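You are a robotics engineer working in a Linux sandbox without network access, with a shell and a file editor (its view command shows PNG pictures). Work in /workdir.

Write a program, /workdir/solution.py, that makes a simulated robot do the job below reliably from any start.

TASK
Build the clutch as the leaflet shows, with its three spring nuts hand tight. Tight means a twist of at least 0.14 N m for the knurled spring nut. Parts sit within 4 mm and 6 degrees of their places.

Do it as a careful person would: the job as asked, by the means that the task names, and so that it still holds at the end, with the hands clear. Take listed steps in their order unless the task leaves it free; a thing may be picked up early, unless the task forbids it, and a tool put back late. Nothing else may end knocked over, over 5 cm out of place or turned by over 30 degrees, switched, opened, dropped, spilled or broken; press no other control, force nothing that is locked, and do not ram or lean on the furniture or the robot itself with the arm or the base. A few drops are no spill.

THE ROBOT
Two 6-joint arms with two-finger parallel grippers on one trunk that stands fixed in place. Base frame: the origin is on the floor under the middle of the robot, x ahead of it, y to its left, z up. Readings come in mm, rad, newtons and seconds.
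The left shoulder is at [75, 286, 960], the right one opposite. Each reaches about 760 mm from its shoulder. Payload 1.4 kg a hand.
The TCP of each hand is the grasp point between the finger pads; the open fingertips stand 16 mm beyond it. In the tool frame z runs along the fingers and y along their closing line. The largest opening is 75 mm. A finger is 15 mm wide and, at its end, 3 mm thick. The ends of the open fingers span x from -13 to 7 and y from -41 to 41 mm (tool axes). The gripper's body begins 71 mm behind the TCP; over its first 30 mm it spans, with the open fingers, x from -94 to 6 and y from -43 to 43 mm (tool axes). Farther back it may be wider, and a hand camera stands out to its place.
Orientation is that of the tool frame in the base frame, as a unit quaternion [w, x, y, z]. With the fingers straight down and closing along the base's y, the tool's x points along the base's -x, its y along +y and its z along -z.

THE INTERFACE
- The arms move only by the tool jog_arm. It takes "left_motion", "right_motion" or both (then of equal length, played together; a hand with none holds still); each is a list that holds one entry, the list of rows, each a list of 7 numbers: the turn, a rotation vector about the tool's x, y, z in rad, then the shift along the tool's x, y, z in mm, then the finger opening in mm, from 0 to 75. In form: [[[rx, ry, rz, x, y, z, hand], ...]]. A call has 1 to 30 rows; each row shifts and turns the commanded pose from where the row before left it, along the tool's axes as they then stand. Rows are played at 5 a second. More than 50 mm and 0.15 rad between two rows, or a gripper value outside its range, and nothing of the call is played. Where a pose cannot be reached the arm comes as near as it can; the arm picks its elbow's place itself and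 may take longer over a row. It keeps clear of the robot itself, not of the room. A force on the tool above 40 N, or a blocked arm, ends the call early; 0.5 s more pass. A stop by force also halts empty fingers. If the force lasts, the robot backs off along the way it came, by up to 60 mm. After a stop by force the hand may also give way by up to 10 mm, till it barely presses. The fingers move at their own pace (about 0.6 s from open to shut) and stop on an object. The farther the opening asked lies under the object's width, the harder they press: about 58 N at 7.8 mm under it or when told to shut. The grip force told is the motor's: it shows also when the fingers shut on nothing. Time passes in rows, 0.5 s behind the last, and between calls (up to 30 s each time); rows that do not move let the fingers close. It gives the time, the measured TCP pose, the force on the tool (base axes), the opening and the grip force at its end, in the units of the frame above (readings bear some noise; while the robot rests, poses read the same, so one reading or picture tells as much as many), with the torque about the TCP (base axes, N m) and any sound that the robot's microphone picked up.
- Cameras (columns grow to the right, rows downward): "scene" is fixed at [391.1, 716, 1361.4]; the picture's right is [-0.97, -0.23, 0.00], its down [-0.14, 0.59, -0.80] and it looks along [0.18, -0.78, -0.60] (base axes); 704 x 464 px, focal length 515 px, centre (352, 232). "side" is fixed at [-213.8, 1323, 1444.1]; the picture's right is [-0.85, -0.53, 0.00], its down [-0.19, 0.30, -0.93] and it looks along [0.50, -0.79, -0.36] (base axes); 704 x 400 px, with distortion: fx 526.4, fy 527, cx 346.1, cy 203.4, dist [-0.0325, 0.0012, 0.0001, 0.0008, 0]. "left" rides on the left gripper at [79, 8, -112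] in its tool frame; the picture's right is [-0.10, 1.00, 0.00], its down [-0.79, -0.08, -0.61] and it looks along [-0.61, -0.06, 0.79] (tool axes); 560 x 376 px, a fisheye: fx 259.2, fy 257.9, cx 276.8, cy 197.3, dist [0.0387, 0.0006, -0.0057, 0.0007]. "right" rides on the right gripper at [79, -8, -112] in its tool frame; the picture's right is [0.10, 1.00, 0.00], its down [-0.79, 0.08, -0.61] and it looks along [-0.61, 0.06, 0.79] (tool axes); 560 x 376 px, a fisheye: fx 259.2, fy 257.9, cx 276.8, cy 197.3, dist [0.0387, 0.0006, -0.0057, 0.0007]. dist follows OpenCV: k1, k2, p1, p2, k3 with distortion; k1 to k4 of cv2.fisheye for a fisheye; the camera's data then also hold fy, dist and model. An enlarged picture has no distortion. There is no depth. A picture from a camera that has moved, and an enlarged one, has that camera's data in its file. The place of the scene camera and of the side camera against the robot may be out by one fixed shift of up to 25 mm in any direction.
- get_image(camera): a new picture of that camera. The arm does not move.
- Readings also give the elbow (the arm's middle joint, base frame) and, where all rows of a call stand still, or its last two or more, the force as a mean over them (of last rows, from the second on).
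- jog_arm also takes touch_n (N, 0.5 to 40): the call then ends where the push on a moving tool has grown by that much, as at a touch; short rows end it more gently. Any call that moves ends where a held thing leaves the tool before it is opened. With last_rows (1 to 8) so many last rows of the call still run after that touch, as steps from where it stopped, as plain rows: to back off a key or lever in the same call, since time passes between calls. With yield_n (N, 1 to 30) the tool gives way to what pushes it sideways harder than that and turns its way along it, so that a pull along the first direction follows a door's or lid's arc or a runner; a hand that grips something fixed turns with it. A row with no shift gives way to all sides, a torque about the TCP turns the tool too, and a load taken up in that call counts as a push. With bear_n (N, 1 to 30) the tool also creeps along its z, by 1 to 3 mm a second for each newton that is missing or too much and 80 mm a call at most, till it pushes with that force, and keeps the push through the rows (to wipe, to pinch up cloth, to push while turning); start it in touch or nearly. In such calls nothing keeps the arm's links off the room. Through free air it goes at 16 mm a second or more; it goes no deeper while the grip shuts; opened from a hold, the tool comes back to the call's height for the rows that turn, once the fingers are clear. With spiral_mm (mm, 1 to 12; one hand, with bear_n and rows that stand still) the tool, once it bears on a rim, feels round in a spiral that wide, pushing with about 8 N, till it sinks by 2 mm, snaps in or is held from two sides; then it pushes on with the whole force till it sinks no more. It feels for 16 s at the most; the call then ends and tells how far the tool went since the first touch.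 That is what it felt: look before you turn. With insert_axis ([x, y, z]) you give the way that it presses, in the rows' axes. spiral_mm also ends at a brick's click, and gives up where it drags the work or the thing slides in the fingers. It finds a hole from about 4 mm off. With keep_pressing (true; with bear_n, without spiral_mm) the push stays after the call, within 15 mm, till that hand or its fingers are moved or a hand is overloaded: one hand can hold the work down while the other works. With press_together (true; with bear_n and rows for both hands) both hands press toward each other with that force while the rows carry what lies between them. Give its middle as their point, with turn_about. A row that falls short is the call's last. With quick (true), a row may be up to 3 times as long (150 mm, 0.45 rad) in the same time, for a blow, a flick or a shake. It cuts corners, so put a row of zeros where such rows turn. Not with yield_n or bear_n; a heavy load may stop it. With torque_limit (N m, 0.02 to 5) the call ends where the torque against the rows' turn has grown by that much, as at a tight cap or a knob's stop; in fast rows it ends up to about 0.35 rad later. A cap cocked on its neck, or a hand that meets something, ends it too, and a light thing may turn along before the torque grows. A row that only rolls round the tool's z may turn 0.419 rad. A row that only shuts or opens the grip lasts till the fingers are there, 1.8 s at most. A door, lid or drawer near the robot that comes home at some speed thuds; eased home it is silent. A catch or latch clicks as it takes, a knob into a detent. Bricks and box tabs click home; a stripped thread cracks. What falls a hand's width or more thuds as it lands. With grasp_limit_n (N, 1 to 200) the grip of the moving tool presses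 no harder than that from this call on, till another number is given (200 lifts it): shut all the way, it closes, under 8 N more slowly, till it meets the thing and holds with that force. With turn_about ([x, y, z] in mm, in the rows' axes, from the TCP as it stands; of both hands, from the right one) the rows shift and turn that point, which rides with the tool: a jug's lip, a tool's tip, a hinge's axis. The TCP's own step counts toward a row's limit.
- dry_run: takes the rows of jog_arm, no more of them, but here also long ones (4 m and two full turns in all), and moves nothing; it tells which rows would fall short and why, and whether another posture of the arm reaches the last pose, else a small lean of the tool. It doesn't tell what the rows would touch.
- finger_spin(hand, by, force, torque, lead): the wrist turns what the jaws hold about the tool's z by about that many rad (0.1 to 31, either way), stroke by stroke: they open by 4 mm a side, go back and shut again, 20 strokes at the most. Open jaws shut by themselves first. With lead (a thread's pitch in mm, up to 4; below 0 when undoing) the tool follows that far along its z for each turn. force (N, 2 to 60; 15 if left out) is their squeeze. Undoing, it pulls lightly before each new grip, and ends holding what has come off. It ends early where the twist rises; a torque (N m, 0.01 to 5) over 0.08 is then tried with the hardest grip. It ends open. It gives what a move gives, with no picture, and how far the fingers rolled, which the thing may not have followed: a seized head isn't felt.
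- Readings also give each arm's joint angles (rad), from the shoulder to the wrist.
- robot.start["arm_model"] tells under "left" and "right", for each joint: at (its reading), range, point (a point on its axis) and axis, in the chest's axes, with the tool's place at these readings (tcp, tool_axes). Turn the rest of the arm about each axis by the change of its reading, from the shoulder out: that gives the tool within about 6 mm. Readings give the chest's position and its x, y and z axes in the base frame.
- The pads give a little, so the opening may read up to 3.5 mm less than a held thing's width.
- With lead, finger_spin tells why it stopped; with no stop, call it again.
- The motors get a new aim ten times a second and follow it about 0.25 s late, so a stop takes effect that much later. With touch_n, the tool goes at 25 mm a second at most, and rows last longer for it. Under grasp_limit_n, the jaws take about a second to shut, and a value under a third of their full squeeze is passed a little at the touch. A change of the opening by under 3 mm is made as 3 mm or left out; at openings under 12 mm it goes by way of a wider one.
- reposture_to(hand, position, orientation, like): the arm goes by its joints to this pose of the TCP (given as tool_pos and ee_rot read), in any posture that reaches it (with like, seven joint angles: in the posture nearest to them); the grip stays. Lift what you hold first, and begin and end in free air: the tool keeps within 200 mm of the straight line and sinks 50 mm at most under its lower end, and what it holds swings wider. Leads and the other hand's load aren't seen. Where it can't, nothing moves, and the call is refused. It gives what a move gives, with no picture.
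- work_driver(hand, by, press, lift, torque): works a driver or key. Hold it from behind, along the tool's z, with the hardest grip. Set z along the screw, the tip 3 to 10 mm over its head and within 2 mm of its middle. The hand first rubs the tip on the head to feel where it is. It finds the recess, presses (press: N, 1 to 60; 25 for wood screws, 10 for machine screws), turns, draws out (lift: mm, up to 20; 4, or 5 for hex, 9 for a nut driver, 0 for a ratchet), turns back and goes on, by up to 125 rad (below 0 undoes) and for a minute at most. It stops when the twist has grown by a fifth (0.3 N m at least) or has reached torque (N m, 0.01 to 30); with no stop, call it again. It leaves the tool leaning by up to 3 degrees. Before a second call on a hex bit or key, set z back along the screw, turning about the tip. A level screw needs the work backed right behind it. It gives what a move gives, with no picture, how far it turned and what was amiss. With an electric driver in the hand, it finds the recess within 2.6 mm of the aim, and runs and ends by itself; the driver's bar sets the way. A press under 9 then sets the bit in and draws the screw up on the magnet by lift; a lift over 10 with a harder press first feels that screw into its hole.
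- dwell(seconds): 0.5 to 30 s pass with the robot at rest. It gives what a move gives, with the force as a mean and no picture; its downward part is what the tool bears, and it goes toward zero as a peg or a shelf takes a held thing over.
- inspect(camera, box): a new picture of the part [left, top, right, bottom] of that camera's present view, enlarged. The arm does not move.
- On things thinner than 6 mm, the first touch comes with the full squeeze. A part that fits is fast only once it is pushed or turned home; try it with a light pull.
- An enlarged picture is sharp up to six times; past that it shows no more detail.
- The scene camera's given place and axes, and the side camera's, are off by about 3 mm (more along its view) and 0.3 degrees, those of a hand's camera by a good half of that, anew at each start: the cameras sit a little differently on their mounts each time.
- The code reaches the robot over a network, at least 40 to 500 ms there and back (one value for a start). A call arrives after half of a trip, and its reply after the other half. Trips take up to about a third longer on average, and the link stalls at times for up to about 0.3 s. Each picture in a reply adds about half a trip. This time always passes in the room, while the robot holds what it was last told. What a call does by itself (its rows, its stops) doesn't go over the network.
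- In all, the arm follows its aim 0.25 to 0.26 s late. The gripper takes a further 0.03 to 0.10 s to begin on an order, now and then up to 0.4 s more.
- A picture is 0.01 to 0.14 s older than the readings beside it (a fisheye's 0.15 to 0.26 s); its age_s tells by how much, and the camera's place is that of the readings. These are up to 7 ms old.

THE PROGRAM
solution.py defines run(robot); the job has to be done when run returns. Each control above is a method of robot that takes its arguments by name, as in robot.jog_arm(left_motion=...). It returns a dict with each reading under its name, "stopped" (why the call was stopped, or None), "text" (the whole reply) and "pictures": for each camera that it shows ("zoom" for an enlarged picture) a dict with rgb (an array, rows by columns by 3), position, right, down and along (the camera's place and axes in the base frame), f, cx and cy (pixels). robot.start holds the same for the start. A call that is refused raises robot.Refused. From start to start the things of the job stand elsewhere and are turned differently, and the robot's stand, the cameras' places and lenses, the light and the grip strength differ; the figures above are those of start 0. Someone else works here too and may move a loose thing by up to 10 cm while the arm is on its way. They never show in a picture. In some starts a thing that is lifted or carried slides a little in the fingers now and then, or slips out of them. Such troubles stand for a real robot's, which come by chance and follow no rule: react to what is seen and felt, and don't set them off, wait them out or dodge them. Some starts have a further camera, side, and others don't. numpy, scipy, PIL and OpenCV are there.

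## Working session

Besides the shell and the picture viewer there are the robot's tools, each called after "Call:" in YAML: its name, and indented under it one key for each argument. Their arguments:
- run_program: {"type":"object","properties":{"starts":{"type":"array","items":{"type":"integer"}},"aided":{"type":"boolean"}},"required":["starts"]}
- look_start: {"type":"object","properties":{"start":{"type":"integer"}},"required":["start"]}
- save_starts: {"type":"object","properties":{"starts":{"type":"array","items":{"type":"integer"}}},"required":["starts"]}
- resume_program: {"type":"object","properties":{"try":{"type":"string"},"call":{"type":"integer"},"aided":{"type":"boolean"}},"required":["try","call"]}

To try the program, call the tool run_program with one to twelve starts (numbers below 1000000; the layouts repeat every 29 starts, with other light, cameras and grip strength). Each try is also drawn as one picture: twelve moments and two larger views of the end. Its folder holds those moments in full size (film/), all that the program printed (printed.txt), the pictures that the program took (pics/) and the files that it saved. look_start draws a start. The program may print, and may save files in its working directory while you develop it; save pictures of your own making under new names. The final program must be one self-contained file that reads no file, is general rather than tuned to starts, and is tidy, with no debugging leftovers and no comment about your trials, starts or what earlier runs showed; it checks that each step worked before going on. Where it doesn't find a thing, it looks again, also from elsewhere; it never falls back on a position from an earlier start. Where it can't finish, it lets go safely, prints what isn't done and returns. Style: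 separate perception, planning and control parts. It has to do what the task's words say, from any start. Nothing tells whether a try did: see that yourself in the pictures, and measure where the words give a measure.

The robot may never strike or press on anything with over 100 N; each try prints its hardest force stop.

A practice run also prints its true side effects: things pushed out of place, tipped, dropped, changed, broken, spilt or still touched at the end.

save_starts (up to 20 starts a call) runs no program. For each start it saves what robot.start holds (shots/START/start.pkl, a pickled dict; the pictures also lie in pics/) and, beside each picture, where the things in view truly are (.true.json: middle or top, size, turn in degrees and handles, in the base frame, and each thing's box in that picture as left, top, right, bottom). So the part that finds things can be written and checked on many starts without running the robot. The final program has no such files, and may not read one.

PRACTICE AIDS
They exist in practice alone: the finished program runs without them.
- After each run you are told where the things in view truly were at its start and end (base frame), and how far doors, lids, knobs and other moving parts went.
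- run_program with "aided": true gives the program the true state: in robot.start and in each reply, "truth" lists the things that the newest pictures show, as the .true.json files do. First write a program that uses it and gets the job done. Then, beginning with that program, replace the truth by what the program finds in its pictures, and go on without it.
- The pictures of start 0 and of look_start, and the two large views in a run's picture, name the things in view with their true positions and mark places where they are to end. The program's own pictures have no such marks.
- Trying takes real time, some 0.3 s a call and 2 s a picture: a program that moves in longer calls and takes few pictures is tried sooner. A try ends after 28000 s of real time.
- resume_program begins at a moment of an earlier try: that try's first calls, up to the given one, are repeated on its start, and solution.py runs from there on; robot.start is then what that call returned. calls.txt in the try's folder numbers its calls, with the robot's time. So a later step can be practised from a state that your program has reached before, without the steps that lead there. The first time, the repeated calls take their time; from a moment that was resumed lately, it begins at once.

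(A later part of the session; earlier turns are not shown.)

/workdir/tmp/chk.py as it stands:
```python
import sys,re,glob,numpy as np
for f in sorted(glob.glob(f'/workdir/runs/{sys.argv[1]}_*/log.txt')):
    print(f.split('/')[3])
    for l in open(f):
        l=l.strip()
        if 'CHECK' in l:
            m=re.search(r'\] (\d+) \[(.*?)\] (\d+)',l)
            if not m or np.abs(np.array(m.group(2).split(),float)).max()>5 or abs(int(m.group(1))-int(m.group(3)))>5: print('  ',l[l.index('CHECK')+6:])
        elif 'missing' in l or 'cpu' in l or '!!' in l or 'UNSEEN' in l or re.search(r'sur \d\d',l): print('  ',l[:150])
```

```bash
cd /workdir && grep -n "rad(\[-5, 5, -10, 10\])" src/e_world.py; python3 chk.py | grep -v ' top '; python3 build.py; cp tmp/built.py solution.py; mkdir -p bak/v8 && cp -r src/* bak/v8/ && cp solution.py bak/v8/solution_built.py; wc solution.py; python3 -c "import ast;ast.parse(open('solution.py').read());print('ok')"; md5sum solution.py
```

```text
174:                guesses += [turned(expected, a * expected[:3, 2], pivot) for a in rad([-5, 5, -10, 10])]
LEFTOVER 216                 k[k] = keep(points[k], margin)
LEFTOVER 311     def keep(points, margin):
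UNUSED arg hides eye
UNUSED arg hides eye
3020 lines; longest 125 ; over 125: 0
  3019  18438 154596 solution.py
ok
25f9a681d235cc5ac49df861e31fd4e5  solution.py
```

```bash
cd /workdir; ls
```

```text
(restored)
L
S
T
__pycache__
bak
build.py
chk.py
dev.py
dev0.py
ed.py
g1.py
g2.py
g3.py
g4.py
g5.py
g6.py
g7.py
j1.py
kin.py
mont.py
pfit.py
pics
r1.py
runs
shots
solution.py
src
start0
t1.py
t2.py
t3.py
t4.py
t5.py
tmp
tr.py
vis0.py
```

```bash
cd /workdir
grep -n -i "open(\|pickle\|DEV\|truth\|import " solution.py | head -20; sed -n 1,40p solution.py
```

```text
7:import collections
8:import contextlib
9:import functools
10:import itertools
12:import cv2
13:import numpy as np
14:from scipy.spatial import ConvexHull, cKDTree
15:from scipy.spatial.transform import Rotation
754:    """A pose covariance from standard deviations along and about the axes R."""
1006:        """The standard deviations of the parameters, of which PLAY and LOCAL keep changing."""
"""Builds the clutch of the leaflet: the plates in turn, lifter, pressure plate, then cups, springs and nuts.

Perception fits the edges of shape models to the pictures, and a filter learns from these fits how the arms'
readings err. Planning chooses grips and regrips that keep the hand clear. Control lines each part up under the
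hands' cameras, checks its seat in new pictures, and feels each nut's twist.
"""
import collections
import contextlib
import functools
import itertools

import cv2
import numpy as np
from scipy.spatial import ConvexHull, cKDTree
from scipy.spatial.transform import Rotation

# ======================================================================================
# GEOMETRY: poses are 4 x 4 matrices, lengths are mm, angles are rad unless named deg
# ======================================================================================
UP = np.array([0.0, 0.0, 1.0])
rad, deg = np.radians, np.degrees


def unit(v):
    v = np.asarray(v, float)
    return v / np.maximum(np.linalg.norm(v, axis=-1, keepdims=True), 1e-12)


def norm(v):
    return float(np.linalg.norm(v))


def rot(vector):
    return cv2.Rodrigues(np.asarray(vector, float).reshape(3, 1).copy())[0]


def rotvec(R):
    return Rotation.from_matrix(R).as_rotvec()
```

Call:
run_program:
  starts: [5804,5807,5808,5815,5816,5817,5818,5820,5821,5822,5824,5825]

```text
start 5804: the program ran to its end; ended at 2262 s after 1440 calls; force stops 0; side effects: none; picture: runs/039_start5804/film.png
truly, at the start (base frame, mm): clutch basket middle [665.0, 45.0, 786.0], turned -82.0 degrees; friction plate middle [524.0, 228.0, 760.0], turned -89.0 degrees; steel plate middle [521.0, 378.0, 759.0], turned -89.0 degrees; friction plate middle [671.0, 381.0, 760.0], turned -89.0 degrees; steel plate middle [674.0, 231.0, 759.0], turned -89.0 degrees; friction plate middle [670.0, -140.0, 760.0], turned -90.0 degrees; clutch lifter middle [558.0, -274.0, 759.0], turned -108.0 degrees; pressure plate middle [696.0, -321.0, 766.0], turned 65.0 degrees; spring cup middle [488.0, -49.0, 751.0], turned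 9.0 degrees; clutch spring middle [433.0, -134.0, 748.0], turned 90.0 degrees; spring cup middle [485.0, -161.0, 760.0], turned -5.0 degrees; clutch spring middle [541.0, -167.0, 765.0], turned 154.0 degrees; spring cup middle [452.0, -318.0, 760.0], turned -28.0 degrees; clutch spring middle [585.0, -350.0, 765.0], turned 155.0 degrees; knurled spring nut middle [553.0, -126.0, 755.0], turned 119.0 degrees; knurled spring nut middle [537.0, -342.0, 755.0], turned 172.0 degrees
truly, at the end (base frame, mm): clutch basket middle [665.0, 45.0, 786.0], turned -82.0 degrees; friction plate middle [665.0, 45.0, 788.0], turned -37.0 degrees; steel plate middle [664.0, 45.0, 786.0], turned 165.0 degrees; friction plate middle [665.0, 44.0, 783.0], turned -172.0 degrees; steel plate middle [665.0, 45.0, 791.0], turned -57.0 degrees; friction plate middle [665.0, 45.0, 793.0], turned -37.0 degrees; clutch lifter middle [665.0, 45.0, 794.0], turned -54.0 degrees; pressure plate middle [664.0, 45.0, 807.0], turned 38.0 degrees; spring cup middle [656.0, 22.0, 799.0], turned 11.0 degrees; clutch spring middle [656.0, 22.0, 806.0], turned 82.0 degrees; spring cup middle [688.0, 49.0, 800.0], turned 21.0 degrees; clutch spring middle [688.0, 49.0, 806.0], turned 170.0 degrees; spring cup middle [650.0, 64.0, 799.0], turned 18.0 degrees; clutch spring middle [649.0, 64.0, 806.0], turned -171.0 degrees; knurled spring nut middle [689.0, 49.0, 829.0], turned 74.0 degrees; knurled spring nut middle [650.0, 64.0, 828.0], turned 130.0 degrees
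A nut is down and tight at 0.20 N m.
A nut is down and tight at 0.23 N m.
A nut is down and tight at 0.22 N m.

start 5807: the program ran to its end; ended at 1762 s after 1091 calls; force stops 0; side effects: none; picture: runs/039_start5807/film.png
truly, at the start (base frame, mm): clutch basket middle [593.0, -57.0, 786.0], turned -170.0 degrees; friction plate middle [457.0, 126.0, 760.0], turned -91.0 degrees; steel plate middle [461.0, 276.0, 759.0], turned -91.0 degrees; friction plate middle [611.0, 272.0, 760.0], turned -91.0 degrees; steel plate middle [607.0, 122.0, 759.0], turned -91.0 degrees; friction plate middle [620.0, -240.0, 760.0], turned -90.0 degrees; clutch lifter middle [412.0, -371.0, 759.0], turned -110.0 degrees; pressure plate middle [631.0, -446.0, 766.0], turned 71.0 degrees; spring cup middle [510.0, -215.0, 760.0], turned -90.0 degrees; clutch spring middle [434.0, -161.0, 756.0], turned 45.0 degrees; spring cup middle [441.0, -262.0, 760.0], turned 129.0 degrees; clutch spring middle [477.0, -399.0, 765.0], turned -115.0 degrees; spring cup middle [432.0, -428.0, 760.0], turned 29.0 degrees; clutch spring middle [491.0, -349.0, 765.0], turned -124.0 degrees; knurled spring nut middle [430.0, -215.0, 755.0], turned -90.0 degrees; knurled spring nut middle [526.0, -398.0, 755.0], turned -12.0 degrees
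truly, at the end (base frame, mm): clutch basket middle [593.0, -57.0, 786.0], turned -170.0 degrees; friction plate middle [592.0, -57.0, 788.0], turned -125.0 degrees; steel plate middle [592.0, -57.0, 786.0], turned -61.0 degrees; friction plate middle [593.0, -57.0, 783.0], turned -80.0 degrees; steel plate middle [592.0, -57.0, 791.0], turned -86.0 degrees; friction plate middle [593.0, -56.0, 793.0], turned -125.0 degrees; clutch lifter middle [593.0, -57.0, 794.0], turned -123.0 degrees; pressure plate middle [594.0, -57.0, 807.0], turned 70.0 degrees; spring cup middle [598.0, -81.0, 800.0], turned -56.0 degrees; clutch spring middle [598.0, -81.0, 806.0], turned 60.0 degrees; spring cup middle [612.0, -41.0, 799.0], turned 149.0 degrees; clutch spring middle [571.0, -49.0, 806.0], turned -69.0 degrees; spring cup middle [571.0, -49.0, 799.0], turned 65.0 degrees; clutch spring middle [611.0, -41.0, 806.0], turned -87.0 degrees; knurled spring nut middle [598.0, -81.0, 829.0], turned -75.0 degrees; knurled spring nut middle [571.0, -49.0, 828.0], turned -71.0 degrees
A nut is down and tight at 0.20 N m.
A nut is down and tight at 0.28 N m.
A nut is down and tight at 0.26 N m.

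start 5808: the program ran to its end; ended at 2236 s after 1258 calls; force stops 0; side effects: none; picture: runs/039_start5808/film.png
truly, at the start (base frame, mm): clutch basket middle [581.0, -2.0, 786.0], turned -157.0 degrees; friction plate middle [471.0, 198.0, 760.0], turned -90.0 degrees; steel plate middle [471.0, 348.0, 759.0], turned -90.0 degrees; friction plate middle [621.0, 348.0, 760.0], turned -90.0 degrees; steel plate middle [621.0, 198.0, 759.0], turned -90.0 degrees; friction plate middle [607.0, -198.0, 760.0], turned -91.0 degrees; clutch lifter middle [452.0, -285.0, 759.0], turned -25.0 degrees; pressure plate middle [606.0, -399.0, 767.0], turned 78.0 degrees; spring cup middle [462.0, -157.0, 760.0], turned 135.0 degrees; clutch spring middle [412.0, -190.0, 765.0], turned -55.0 degrees; spring cup middle [403.0, -331.0, 760.0], turned 88.0 degrees; clutch spring middle [515.0, -375.0, 765.0], turned 65.0 degrees; spring cup middle [495.0, -321.0, 760.0], turned 90.0 degrees; clutch spring middle [442.0, -329.0, 765.0], turned -16.0 degrees; knurled spring nut middle [419.0, -131.0, 755.0], turned 180.0 degrees; knurled spring nut middle [404.0, -376.0, 755.0], turned 140.0 degrees
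truly, at the end (base frame, mm): clutch basket middle [581.0, -2.0, 786.0], turned -157.0 degrees; friction plate middle [581.0, -1.0, 788.0], turned -67.0 degrees; steel plate middle [580.0, -2.0, 786.0], turned 179.0 degrees; friction plate middle [581.0, -2.0, 783.0], turned -158.0 degrees; steel plate middle [581.0, -2.0, 791.0], turned -73.0 degrees; friction plate middle [581.0, -1.0, 793.0], turned -113.0 degrees; clutch lifter middle [580.0, -2.0, 794.0], turned -22.0 degrees; pressure plate middle [582.0, -2.0, 807.0], turned 83.0 degrees; spring cup middle [591.0, -24.0, 800.0], turned 143.0 degrees; clutch spring middle [592.0, -23.0, 806.0], turned -58.0 degrees; spring cup middle [558.0, 1.0, 799.0], turned 129.0 degrees; clutch spring middle [558.0, 1.0, 806.0], turned 93.0 degrees; spring cup middle [596.0, 18.0, 799.0], turned 133.0 degrees; clutch spring middle [596.0, 18.0, 806.0], turned 25.0 degrees; knurled spring nut middle [557.0, 1.0, 828.0], turned 82.0 degrees; knurled spring nut middle [595.0, 17.0, 828.0], turned 119.0 degrees
A nut is down and tight at 0.27 N m.
A nut is down and tight at 0.20 N m.
A nut is down and tight at 0.22 N m.

start 5815: the program ran to its end; ended at 2345 s after 1186 calls; force stops 0; side effects: none; picture: runs/039_start5815/film.png
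truly, at the start (base frame, mm): clutch basket middle [593.0, 0.0, 786.0], turned -85.0 degrees; friction plate middle [492.0, 196.0, 760.0], turned -95.0 degrees; steel plate middle [504.0, 345.0, 759.0], turned -95.0 degrees; friction plate middle [654.0, 333.0, 760.0], turned -95.0 degrees; steel plate middle [642.0, 184.0, 759.0], turned -95.0 degrees; friction plate middle [670.0, -190.0, 760.0], turned -90.0 degrees; clutch lifter middle [454.0, -336.0, 759.0], turned -117.0 degrees; pressure plate middle [670.0, -340.0, 770.0], turned -90.0 degrees; spring cup middle [465.0, -127.0, 760.0], turned 35.0 degrees; clutch spring middle [493.0, -167.0, 765.0], turned -3.0 degrees; spring cup middle [560.0, -225.0, 760.0], turned -90.0 degrees; clutch spring middle [512.0, -301.0, 765.0], turned -96.0 degrees; spring cup middle [514.0, -206.0, 760.0], turned -38.0 degrees; clutch spring middle [589.0, -367.0, 765.0], turned 35.0 degrees; knurled spring nut middle [441.0, -260.0, 751.0], turned -81.0 degrees; knurled spring nut middle [460.0, -213.0, 755.0], turned -79.0 degrees
truly, at the end (base frame, mm): clutch basket middle [593.0, 0.0, 786.0], turned -85.0 degrees; friction plate middle [593.0, -2.0, 788.0], turned -40.0 degrees; steel plate middle [593.0, -1.0, 786.0], turned 164.0 degrees; friction plate middle [592.0, -1.0, 783.0], turned -175.0 degrees; steel plate middle [593.0, -2.0, 791.0], turned -61.0 degrees; friction plate middle [593.0, -2.0, 793.0], turned -130.0 degrees; clutch lifter middle [593.0, 0.0, 794.0], turned -43.0 degrees; pressure plate middle [593.0, 0.0, 807.0], turned -86.0 degrees; spring cup middle [617.0, 2.0, 800.0], turned 19.0 degrees; clutch spring middle [582.0, -24.0, 806.0], turned 3.0 degrees; spring cup middle [583.0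, -23.0, 799.0], turned -78.0 degrees; clutch spring middle [616.0, 2.0, 806.0], turned -78.0 degrees; spring cup middle [579.0, 19.0, 799.0], turned -14.0 degrees; clutch spring middle [578.0, 19.0, 806.0], turned 65.0 degrees; knurled spring nut middle [583.0, -22.0, 828.0], turned -137.0 degrees; knurled spring nut middle [617.0, 2.0, 829.0], turned -92.0 degrees
A nut is down and tight at 0.28 N m.
A nut is down and tight at 0.23 N m.
A nut is down and tight at 0.22 N m.

start 5816: the program ran to its end; ended at 2204 s after 1192 calls; force stops 0; side effects: none; picture: runs/039_start5816/film.png
truly, at the start (base frame, mm): clutch basket middle [529.0, 7.0, 786.0], turned 8.0 degrees; friction plate middle [470.0, 190.0, 760.0], turned -90.0 degrees; steel plate middle [470.0, 340.0, 759.0], turned -90.0 degrees; friction plate middle [620.0, 340.0, 760.0], turned -90.0 degrees; steel plate middle [620.0, 190.0, 759.0], turned -90.0 degrees; friction plate middle [620.0, -190.0, 760.0], turned -90.0 degrees; clutch lifter middle [528.0, -382.0, 759.0], turned -110.0 degrees; pressure plate middle [657.0, -396.0, 762.0], turned -148.0 degrees; spring cup middle [420.0, -127.0, 760.0], turned -26.0 degrees; clutch spring middle [414.0, -187.0, 765.0], turned -156.0 degrees; spring cup middle [402.0, -326.0, 760.0], turned 66.0 degrees; clutch spring middle [420.0, -376.0, 765.0], turned 178.0 degrees; spring cup middle [546.0, -306.0, 760.0], turned 150.0 degrees; clutch spring middle [513.0, -202.0, 765.0], turned -160.0 degrees; knurled spring nut middle [498.0, -111.0, 751.0], turned 16.0 degrees; knurled spring nut middle [407.0, -232.0, 755.0], turned 24.0 degrees
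truly, at the end (base frame, mm): clutch basket middle [529.0, 7.0, 786.0], turned 7.0 degrees; friction plate middle [531.0, 7.0, 788.0], turned -38.0 degrees; steel plate middle [530.0, 7.0, 786.0], turned 171.0 degrees; friction plate middle [530.0, 6.0, 783.0], turned -173.0 degrees; steel plate middle [530.0, 7.0, 791.0], turned -52.0 degrees; friction plate middle [530.0, 7.0, 793.0], turned -127.0 degrees; clutch lifter middle [529.0, 7.0, 794.0], turned -64.0 degrees; pressure plate middle [530.0, 6.0, 807.0], turned -113.0 degrees; spring cup middle [527.0, 30.0, 800.0], turned -17.0 degrees; clutch spring middle [526.0, 30.0, 806.0], turned -126.0 degrees; spring cup middle [552.0, -3.0, 799.0], turned 95.0 degrees; clutch spring middle [553.0, -2.0, 806.0], turned -161.0 degrees; spring cup middle [511.0, -8.0, 799.0], turned -174.0 degrees; clutch spring middle [512.0, -8.0, 806.0], turned -141.0 degrees; knurled spring nut middle [552.0, -2.0, 828.0], turned -149.0 degrees; knurled spring nut middle [526.0, 31.0, 829.0], turned 37.0 degrees
A nut is down and tight at 0.21 N m.
A nut is down and tight at 0.25 N m.
A nut is down and tight at 0.21 N m.

start 5817: the program ran to its end; ended at 2241 s after 1245 calls; force stops 0; side effects: none; picture: runs/039_start5817/film.png
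truly, at the start (base frame, mm): clutch basket middle [624.0, 0.0, 786.0], turned -94.0 degrees; friction plate middle [520.0, 190.0, 760.0], turned -90.0 degrees; steel plate middle [520.0, 340.0, 759.0], turned -90.0 degrees; friction plate middle [670.0, 340.0, 760.0], turned -90.0 degrees; steel plate middle [670.0, 190.0, 759.0], turned -90.0 degrees; friction plate middle [670.0, -190.0, 760.0], turned -90.0 degrees; clutch lifter middle [569.0, -396.0, 759.0], turned 164.0 degrees; pressure plate middle [670.0, -340.0, 770.0], turned -90.0 degrees; spring cup middle [560.0, -165.0, 760.0], turned -90.0 degrees; clutch spring middle [451.0, -148.0, 765.0], turned -122.0 degrees; spring cup middle [502.0, -312.0, 760.0], turned 78.0 degrees; clutch spring middle [489.0, -219.0, 765.0], turned -143.0 degrees; spring cup middle [565.0, -317.0, 760.0], turned 6.0 degrees; clutch spring middle [502.0, -357.0, 765.0], turned 139.0 degrees; knurled spring nut middle [536.0, -111.0, 749.0], turned 179.0 degrees; knurled spring nut middle [464.0, -353.0, 755.0], turned -82.0 degrees
truly, at the end (base frame, mm): clutch basket middle [624.0, 0.0, 786.0], turned -95.0 degrees; friction plate middle [624.0, -1.0, 788.0], turned -49.0 degrees; steel plate middle [624.0, -1.0, 786.0], turned 158.0 degrees; friction plate middle [624.0, -1.0, 783.0], turned 175.0 degrees; steel plate middle [623.0, 0.0, 791.0], turned -45.0 degrees; friction plate middle [623.0, -1.0, 793.0], turned -50.0 degrees; clutch lifter middle [624.0, 0.0, 794.0], turned -132.0 degrees; pressure plate middle [624.0, -1.0, 807.0], turned -95.0 degrees; spring cup middle [647.0, -2.0, 800.0], turned -78.0 degrees; clutch spring middle [647.0, -1.0, 806.0], turned -119.0 degrees; spring cup middle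 [613.0, 21.0, 799.0], turned 80.0 degrees; clutch spring middle [612.0, 21.0, 806.0], turned -131.0 degrees; spring cup middle [610.0, -21.0, 799.0], turned 25.0 degrees; clutch spring middle [610.0, -21.0, 806.0], turned -160.0 degrees; knurled spring nut middle [610.0, -20.0, 828.0], turned -54.0 degrees; knurled spring nut middle [614.0, 21.0, 828.0], turned -133.0 degrees
A nut is down and tight at 0.21 N m.
A nut is down and tight at 0.26 N m.
A nut is down and tight at 0.21 N m.

start 5818: the program ran to its end; ended at 2591 s after 1325 calls; force stops 0; side effects: none; picture: runs/039_start5818/film.png
truly, at the start (base frame, mm): clutch basket middle [539.0, -56.0, 786.0], turned -95.0 degrees; friction plate middle [399.0, 148.0, 760.0], turned -95.0 degrees; steel plate middle [411.0, 298.0, 759.0], turned -95.0 degrees; friction plate middle [561.0, 285.0, 760.0], turned -95.0 degrees; steel plate middle [549.0, 136.0, 759.0], turned -95.0 degrees; friction plate middle [570.0, -240.0, 760.0], turned -90.0 degrees; clutch lifter middle [363.0, -369.0, 759.0], turned 71.0 degrees; pressure plate middle [571.0, -404.0, 770.0], turned 32.0 degrees; spring cup middle [376.0, -141.0, 751.0], turned 2.0 degrees; clutch spring middle [450.0, -175.0, 765.0], turned -128.0 degrees; spring cup middle [461.0, -336.0, 760.0], turned -161.0 degrees; clutch spring middle [420.0, -275.0, 765.0], turned -90.0 degrees; spring cup middle [442.0, -381.0, 760.0], turned -68.0 degrees; clutch spring middle [420.0, -335.0, 765.0], turned -90.0 degrees; knurled spring nut middle [340.0, -284.0, 751.0], turned 1.0 degrees; knurled spring nut middle [366.0, -422.0, 755.0], turned 67.0 degrees
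truly, at the end (base frame, mm): clutch basket middle [539.0, -56.0, 786.0], turned -95.0 degrees; friction plate middle [538.0, -56.0, 788.0], turned -50.0 degrees; steel plate middle [539.0, -57.0, 786.0], turned 133.0 degrees; friction plate middle [539.0, -57.0, 783.0], turned 175.0 degrees; steel plate middle [538.0, -57.0, 791.0], turned -72.0 degrees; friction plate middle [538.0, -56.0, 793.0], turned -140.0 degrees; clutch lifter middle [538.0, -56.0, 794.0], turned 164.0 degrees; pressure plate middle [538.0, -56.0, 807.0], turned 24.0 degrees; spring cup middle [524.0, -76.0, 799.0], turned -19.0 degrees; clutch spring middle [562.0, -58.0, 806.0], turned -131.0 degrees; spring cup middle [562.0, -58.0, 800.0], turned -138.0 degrees; clutch spring middle [527.0, -35.0, 806.0], turned -83.0 degrees; spring cup middle [528.0, -35.0, 799.0], turned 4.0 degrees; clutch spring middle [525.0, -77.0, 806.0], turned -65.0 degrees; knurled spring nut middle [525.0, -76.0, 828.0], turned -10.0 degrees; knurled spring nut middle [529.0, -35.0, 828.0], turned 32.0 degrees
A nut is down and tight at 0.24 N m.
Trying again, as the knurled spring nut is no longer where it was.
Trying again, as the knurled spring nut moved as the fingers came down.
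A nut is down and tight at 0.21 N m.
Trying again, as the knurled spring nut moved as the fingers came down.
Trying again, as the knurled spring nut does not sit well in the hand.
Trying again, as the knurled spring nut had to be laid down.
A nut is down and tight at 0.24 N m.

start 5820: the program ran to its end; ended at 2196 s after 1186 calls; force stops 0; side effects: none; picture: runs/039_start5820/film.png
truly, at the start (base frame, mm): clutch basket middle [595.0, 60.0, 786.0], turned -81.0 degrees; friction plate middle [470.0, 240.0, 760.0], turned -90.0 degrees; steel plate middle [470.0, 390.0, 759.0], turned -90.0 degrees; friction plate middle [620.0, 390.0, 760.0], turned -90.0 degrees; steel plate middle [620.0, 240.0, 759.0], turned -90.0 degrees; friction plate middle [620.0, -140.0, 760.0], turned -90.0 degrees; clutch lifter middle [443.0, -303.0, 759.0], turned 59.0 degrees; pressure plate middle [625.0, -316.0, 770.0], turned -165.0 degrees; spring cup middle [444.0, -43.0, 751.0], turned -179.0 degrees; clutch spring middle [376.0, -219.0, 748.0], turned -88.0 degrees; spring cup middle [489.0, -192.0, 760.0], turned 43.0 degrees; clutch spring middle [516.0, -306.0, 765.0], turned 31.0 degrees; spring cup middle [510.0, -235.0, 760.0], turned -90.0 degrees; clutch spring middle [468.0, -249.0, 765.0], turned 22.0 degrees; knurled spring nut middle [503.0, -59.0, 749.0], turned -180.0 degrees; knurled spring nut middle [430.0, -175.0, 755.0], turned -90.0 degrees
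truly, at the end (base frame, mm): clutch basket middle [595.0, 60.0, 786.0], turned -81.0 degrees; friction plate middle [594.0, 60.0, 788.0], turned -170.0 degrees; steel plate middle [594.0, 60.0, 786.0], turned 148.0 degrees; friction plate middle [595.0, 59.0, 783.0], turned -171.0 degrees; steel plate middle [594.0, 60.0, 791.0], turned -68.0 degrees; friction plate middle [594.0, 60.0, 793.0], turned -125.0 degrees; clutch lifter middle [595.0, 60.0, 794.0], turned 128.0 degrees; pressure plate middle [594.0, 60.0, 807.0], turned -80.0 degrees; spring cup middle [586.0, 37.0, 799.0], turned 165.0 degrees; clutch spring middle [585.0, 37.0, 806.0], turned -46.0 degrees; spring cup middle [618.0, 65.0, 800.0], turned 60.0 degrees; clutch spring middle [579.0, 79.0, 806.0], turned 54.0 degrees; spring cup middle [579.0, 79.0, 799.0], turned -93.0 degrees; clutch spring middle [618.0, 66.0, 806.0], turned 47.0 degrees; knurled spring nut middle [580.0, 79.0, 828.0], turned 42.0 degrees; knurled spring nut middle [586.0, 38.0, 828.0], turned 168.0 degrees
A nut is down and tight at 0.32 N m.
A nut is down and tight at 0.25 N m.
A nut is down and tight at 0.20 N m.

start 5821: the program ran to its end; ended at 1928 s after 1237 calls; force stops 0; side effects: none; picture: runs/039_start5821/film.png
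truly, at the start (base frame, mm): clutch basket middle [638.0, -22.0, 786.0], turned -93.0 degrees; friction plate middle [472.0, 193.0, 760.0], turned -88.0 degrees; steel plate middle [466.0, 343.0, 759.0], turned -88.0 degrees; friction plate middle [616.0, 349.0, 760.0], turned -88.0 degrees; steel plate middle [622.0, 200.0, 759.0], turned -88.0 degrees; friction plate middle [620.0, -190.0, 760.0], turned -90.0 degrees; clutch lifter middle [424.0, -261.0, 759.0], turned 41.0 degrees; pressure plate middle [638.0, -357.0, 769.0], turned -29.0 degrees; spring cup middle [429.0, -124.0, 760.0], turned 159.0 degrees; clutch spring middle [419.0, -167.0, 765.0], turned 128.0 degrees; spring cup middle [528.0, -328.0, 760.0], turned -102.0 degrees; clutch spring middle [500.0, -378.0, 765.0], turned -14.0 degrees; spring cup middle [510.0, -285.0, 760.0], turned -90.0 degrees; clutch spring middle [452.0, -319.0, 765.0], turned -173.0 degrees; knurled spring nut middle [392.0, -301.0, 751.0], turned 126.0 degrees; knurled spring nut middle [473.0, -273.0, 755.0], turned -100.0 degrees
truly, at the end (base frame, mm): clutch basket middle [638.0, -22.0, 786.0], turned -93.0 degrees; friction plate middle [639.0, -23.0, 788.0], turned -48.0 degrees; steel plate middle [638.0, -23.0, 786.0], turned -33.0 degrees; friction plate middle [638.0, -22.0, 783.0], turned 177.0 degrees; steel plate middle [638.0, -23.0, 791.0], turned -80.0 degrees; friction plate middle [638.0, -23.0, 793.0], turned -93.0 degrees; clutch lifter middle [638.0, -22.0, 794.0], turned 101.0 degrees; pressure plate middle [637.0, -22.0, 807.0], turned 28.0 degrees; spring cup middle [662.0, -23.0, 800.0], turned 171.0 degrees; clutch spring middle [662.0, -22.0, 806.0], turned 130.0 degrees; spring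 cup middle [625.0, -43.0, 799.0], turned -68.0 degrees; clutch spring middle [625.0, -43.0, 806.0], turned 7.0 degrees; spring cup middle [626.0, -1.0, 799.0], turned -47.0 degrees; clutch spring middle [625.0, -1.0, 806.0], turned -157.0 degrees; knurled spring nut middle [625.0, -42.0, 828.0], turned -33.0 degrees; knurled spring nut middle [662.0, -23.0, 829.0], turned -129.0 degrees
A nut is down and tight at 0.23 N m.
A nut is down and tight at 0.24 N m.
A nut is down and tight at 0.20 N m.

start 5822: the program ran to its end; ended at 2121 s after 1217 calls; force stops 0; side effects: none; picture: runs/039_start5822/film.png
truly, at the start (base frame, mm): clutch basket middle [600.0, -100.0, 786.0], turned -90.0 degrees; friction plate middle [511.0, 88.0, 760.0], turned -89.0 degrees; steel plate middle [509.0, 238.0, 759.0], turned -89.0 degrees; friction plate middle [659.0, 240.0, 760.0], turned -89.0 degrees; steel plate middle [661.0, 90.0, 759.0], turned -89.0 degrees; friction plate middle [670.0, -290.0, 760.0], turned -90.0 degrees; clutch lifter middle [500.0, -485.0, 759.0], turned -88.0 degrees; pressure plate middle [670.0, -440.0, 770.0], turned -90.0 degrees; spring cup middle [542.0, -271.0, 760.0], turned 129.0 degrees; clutch spring middle [550.0, -209.0, 756.0], turned 171.0 degrees; spring cup middle [560.0, -325.0, 760.0], turned -90.0 degrees; clutch spring middle [537.0, -499.0, 765.0], turned -151.0 degrees; spring cup middle [451.0, -470.0, 760.0], turned -7.0 degrees; clutch spring middle [469.0, -330.0, 765.0], turned 113.0 degrees; knurled spring nut middle [461.0, -237.0, 755.0], turned -134.0 degrees; knurled spring nut middle [534.0, -419.0, 755.0], turned 27.0 degrees
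truly, at the end (base frame, mm): clutch basket middle [600.0, -100.0, 786.0], turned -90.0 degrees; friction plate middle [601.0, -101.0, 788.0], turned -136.0 degrees; steel plate middle [600.0, -100.0, 786.0], turned -42.0 degrees; friction plate middle [600.0, -100.0, 783.0], turned -90.0 degrees; steel plate middle [599.0, -100.0, 791.0], turned -77.0 degrees; friction plate middle [601.0, -100.0, 793.0], turned -90.0 degrees; clutch lifter middle [600.0, -100.0, 794.0], turned -16.0 degrees; pressure plate middle [600.0, -100.0, 807.0], turned -90.0 degrees; spring cup middle [624.0, -99.0, 800.0], turned 148.0 degrees; clutch spring middle [624.0, -99.0, 806.0], turned 175.0 degrees; spring cup middle [588.0, -79.0, 800.0], turned -93.0 degrees; clutch spring middle [588.0, -121.0, 806.0], turned -113.0 degrees; spring cup middle [588.0, -121.0, 799.0], turned 24.0 degrees; clutch spring middle [587.0, -79.0, 806.0], turned 130.0 degrees; knurled spring nut middle [624.0, -100.0, 829.0], turned -170.0 degrees; knurled spring nut middle [588.0, -79.0, 828.0], turned -9.0 degrees
Trying again, as the knurled spring nut slipped out of the right hand.
A nut is down and tight at 0.22 N m.
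Trying again, as the knurled spring nut is no longer where it was.
A nut is down and tight at 0.21 N m.
A nut is down and tight at 0.23 N m.

start 5824: the program ran to its end; ended at 1978 s after 1191 calls; force stops 0; side effects: none; picture: runs/039_start5824/film.png
truly, at the start (base frame, mm): clutch basket middle [508.0, 110.0, 786.0], turned -14.0 degrees; friction plate middle [470.0, 290.0, 760.0], turned -90.0 degrees; steel plate middle [470.0, 440.0, 759.0], turned -90.0 degrees; friction plate middle [620.0, 440.0, 760.0], turned -90.0 degrees; steel plate middle [620.0, 290.0, 759.0], turned -90.0 degrees; friction plate middle [620.0, -90.0, 760.0], turned -90.0 degrees; clutch lifter middle [437.0, -299.0, 759.0], turned 92.0 degrees; pressure plate middle [620.0, -240.0, 770.0], turned -90.0 degrees; spring cup middle [372.0, -109.0, 751.0], turned 92.0 degrees; clutch spring middle [411.0, -31.0, 765.0], turned 35.0 degrees; spring cup middle [433.0, -202.0, 760.0], turned -111.0 degrees; clutch spring middle [536.0, -294.0, 765.0], turned 168.0 degrees; spring cup middle [530.0, -224.0, 760.0], turned -64.0 degrees; clutch spring middle [470.0, -185.0, 765.0], turned -90.0 degrees; knurled spring nut middle [513.0, -77.0, 755.0], turned 44.0 degrees; knurled spring nut middle [437.0, -141.0, 755.0], turned -2.0 degrees
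truly, at the end (base frame, mm): clutch basket middle [508.0, 109.0, 786.0], turned -14.0 degrees; friction plate middle [509.0, 109.0, 788.0], turned 166.0 degrees; steel plate middle [509.0, 109.0, 786.0], turned 178.0 degrees; friction plate middle [508.0, 109.0, 783.0], turned 166.0 degrees; steel plate middle [508.0, 108.0, 791.0], turned -37.0 degrees; friction plate middle [507.0, 109.0, 793.0], turned -104.0 degrees; clutch lifter middle [508.0, 109.0, 794.0], turned 109.0 degrees; pressure plate middle [507.0, 109.0, 807.0], turned -14.0 degrees; spring cup middle [525.0, 92.0, 799.0], turned -141.0 degrees; clutch spring middle [483.0, 102.0, 806.0], turned 50.0 degrees; spring cup middle [513.0, 132.0, 800.0], turned -76.0 degrees; clutch spring middle [512.0, 133.0, 806.0], turned -162.0 degrees; spring cup middle [484.0, 102.0, 799.0], turned -39.0 degrees; clutch spring middle [525.0, 92.0, 806.0], turned -61.0 degrees; knurled spring nut middle [514.0, 133.0, 829.0], turned 54.0 degrees; knurled spring nut middle [525.0, 93.0, 828.0], turned -80.0 degrees
A nut is down and tight at 0.28 N m.
Trying again, as the knurled spring nut is no longer where it was.
A nut is down and tight at 0.30 N m.
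A nut is down and tight at 0.29 N m.

start 5825: the program ran to its end; ended at 2591 s after 1526 calls; force stops 0; side effects: none; picture: runs/039_start5825/film.png
truly, at the start (base frame, mm): clutch basket middle [648.0, -47.0, 786.0], turned 105.0 degrees; friction plate middle [520.0, 140.0, 760.0], turned -90.0 degrees; steel plate middle [520.0, 290.0, 759.0], turned -90.0 degrees; friction plate middle [670.0, 290.0, 760.0], turned -90.0 degrees; steel plate middle [670.0, 140.0, 759.0], turned -90.0 degrees; friction plate middle [670.0, -240.0, 760.0], turned -90.0 degrees; clutch lifter middle [520.0, -420.0, 759.0], turned -90.0 degrees; pressure plate middle [646.0, -361.0, 766.0], turned 177.0 degrees; spring cup middle [421.0, -318.0, 751.0], turned 95.0 degrees; clutch spring middle [511.0, -190.0, 765.0], turned 89.0 degrees; spring cup middle [476.0, -400.0, 760.0], turned -159.0 degrees; clutch spring middle [495.0, -268.0, 765.0], turned 141.0 degrees; spring cup middle [537.0, -296.0, 760.0], turned -32.0 degrees; clutch spring middle [520.0, -335.0, 765.0], turned -90.0 degrees; knurled spring nut middle [462.0, -231.0, 755.0], turned 178.0 degrees; knurled spring nut middle [536.0, -373.0, 755.0], turned 24.0 degrees
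truly, at the end (base frame, mm): clutch basket middle [648.0, -47.0, 786.0], turned 105.0 degrees; friction plate middle [649.0, -46.0, 788.0], turned -120.0 degrees; steel plate middle [649.0, -46.0, 786.0], turned -26.0 degrees; friction plate middle [648.0, -46.0, 783.0], turned -75.0 degrees; steel plate middle [648.0, -45.0, 791.0], turned -74.0 degrees; friction plate middle [648.0, -46.0, 793.0], turned -120.0 degrees; clutch lifter middle [648.0, -47.0, 794.0], turned -75.0 degrees; pressure plate middle [649.0, -47.0, 807.0], turned -137.0 degrees; spring cup middle [655.0, -23.0, 799.0], turned 40.0 degrees; clutch spring middle [626.0, -54.0, 806.0], turned 92.0 degrees; spring cup middle [665.0, -64.0, 799.0], turned -145.0 degrees; clutch spring middle [665.0, -64.0, 806.0], turned 172.0 degrees; spring cup middle [626.0, -53.0, 800.0], turned -12.0 degrees; clutch spring middle [655.0, -24.0, 806.0], turned -58.0 degrees; knurled spring nut middle [625.0, -53.0, 828.0], turned 148.0 degrees; knurled spring nut middle [654.0, -24.0, 828.0], turned -84.0 degrees
A nut is down and tight at 0.31 N m.
A nut is down and tight at 0.23 N m.
A nut is down and tight at 0.21 N m.
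```

```bash
cd /workdir
ls runs/039_start5804 runs/039_start5804/film; ls runs/039_start5804/pics | tail -12; cat mont.py
```

```text
runs/039_start5804:
calls.txt
film
film.png
pics
printed.txt
solution.py

runs/039_start5804/film:
00_0s.png
01_50s.png
02_101s.png
03_212s.png
04_342s.png
05_522s.png
06_712s.png
07_882s.png
08_1088s.png
09_1501s.png
10_1852s.png
11_2262s.png
983_zoom.json
983_zoom.png
990_zoom.json
990_zoom.png
991_zoom.json
991_zoom.png
992_zoom.json
992_zoom.png
994_zoom.json
994_zoom.png
995_zoom.json
995_zoom.png
import sys, cv2, numpy as np
def mont(files, out, cols=3, scale=1.0, labels=None):
    ims=[cv2.imread(f) if isinstance(f,str) else f for f in files]
    ims=[cv2.resize(i,None,fx=scale,fy=scale,interpolation=cv2.INTER_AREA if scale<1 else cv2.INTER_CUBIC) for i in ims]
    h=max(i.shape[0] for i in ims); w=max(i.shape[1] for i in ims)
    rows=(len(ims)+cols-1)//cols
    M=np.zeros((rows*h,cols*w,3),np.uint8)
    for k,i in enumerate(ims):
        r,c=divmod(k,cols); M[r*h:r*h+i.shape[0],c*w:c*w+i.shape[1]]=i
        l=labels[k] if labels else (files[k].split('/')[-1] if isinstance(files[k],str) else str(k))
        cv2.putText(M,l,(c*w+3,r*h+14),0,0.45,(0,255,255),1)
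    cv2.imwrite(out,M)
if __name__=='__main__':
    mont(sys.argv[4:],sys.argv[1],int(sys.argv[2]),float(sys.argv[3]))
```

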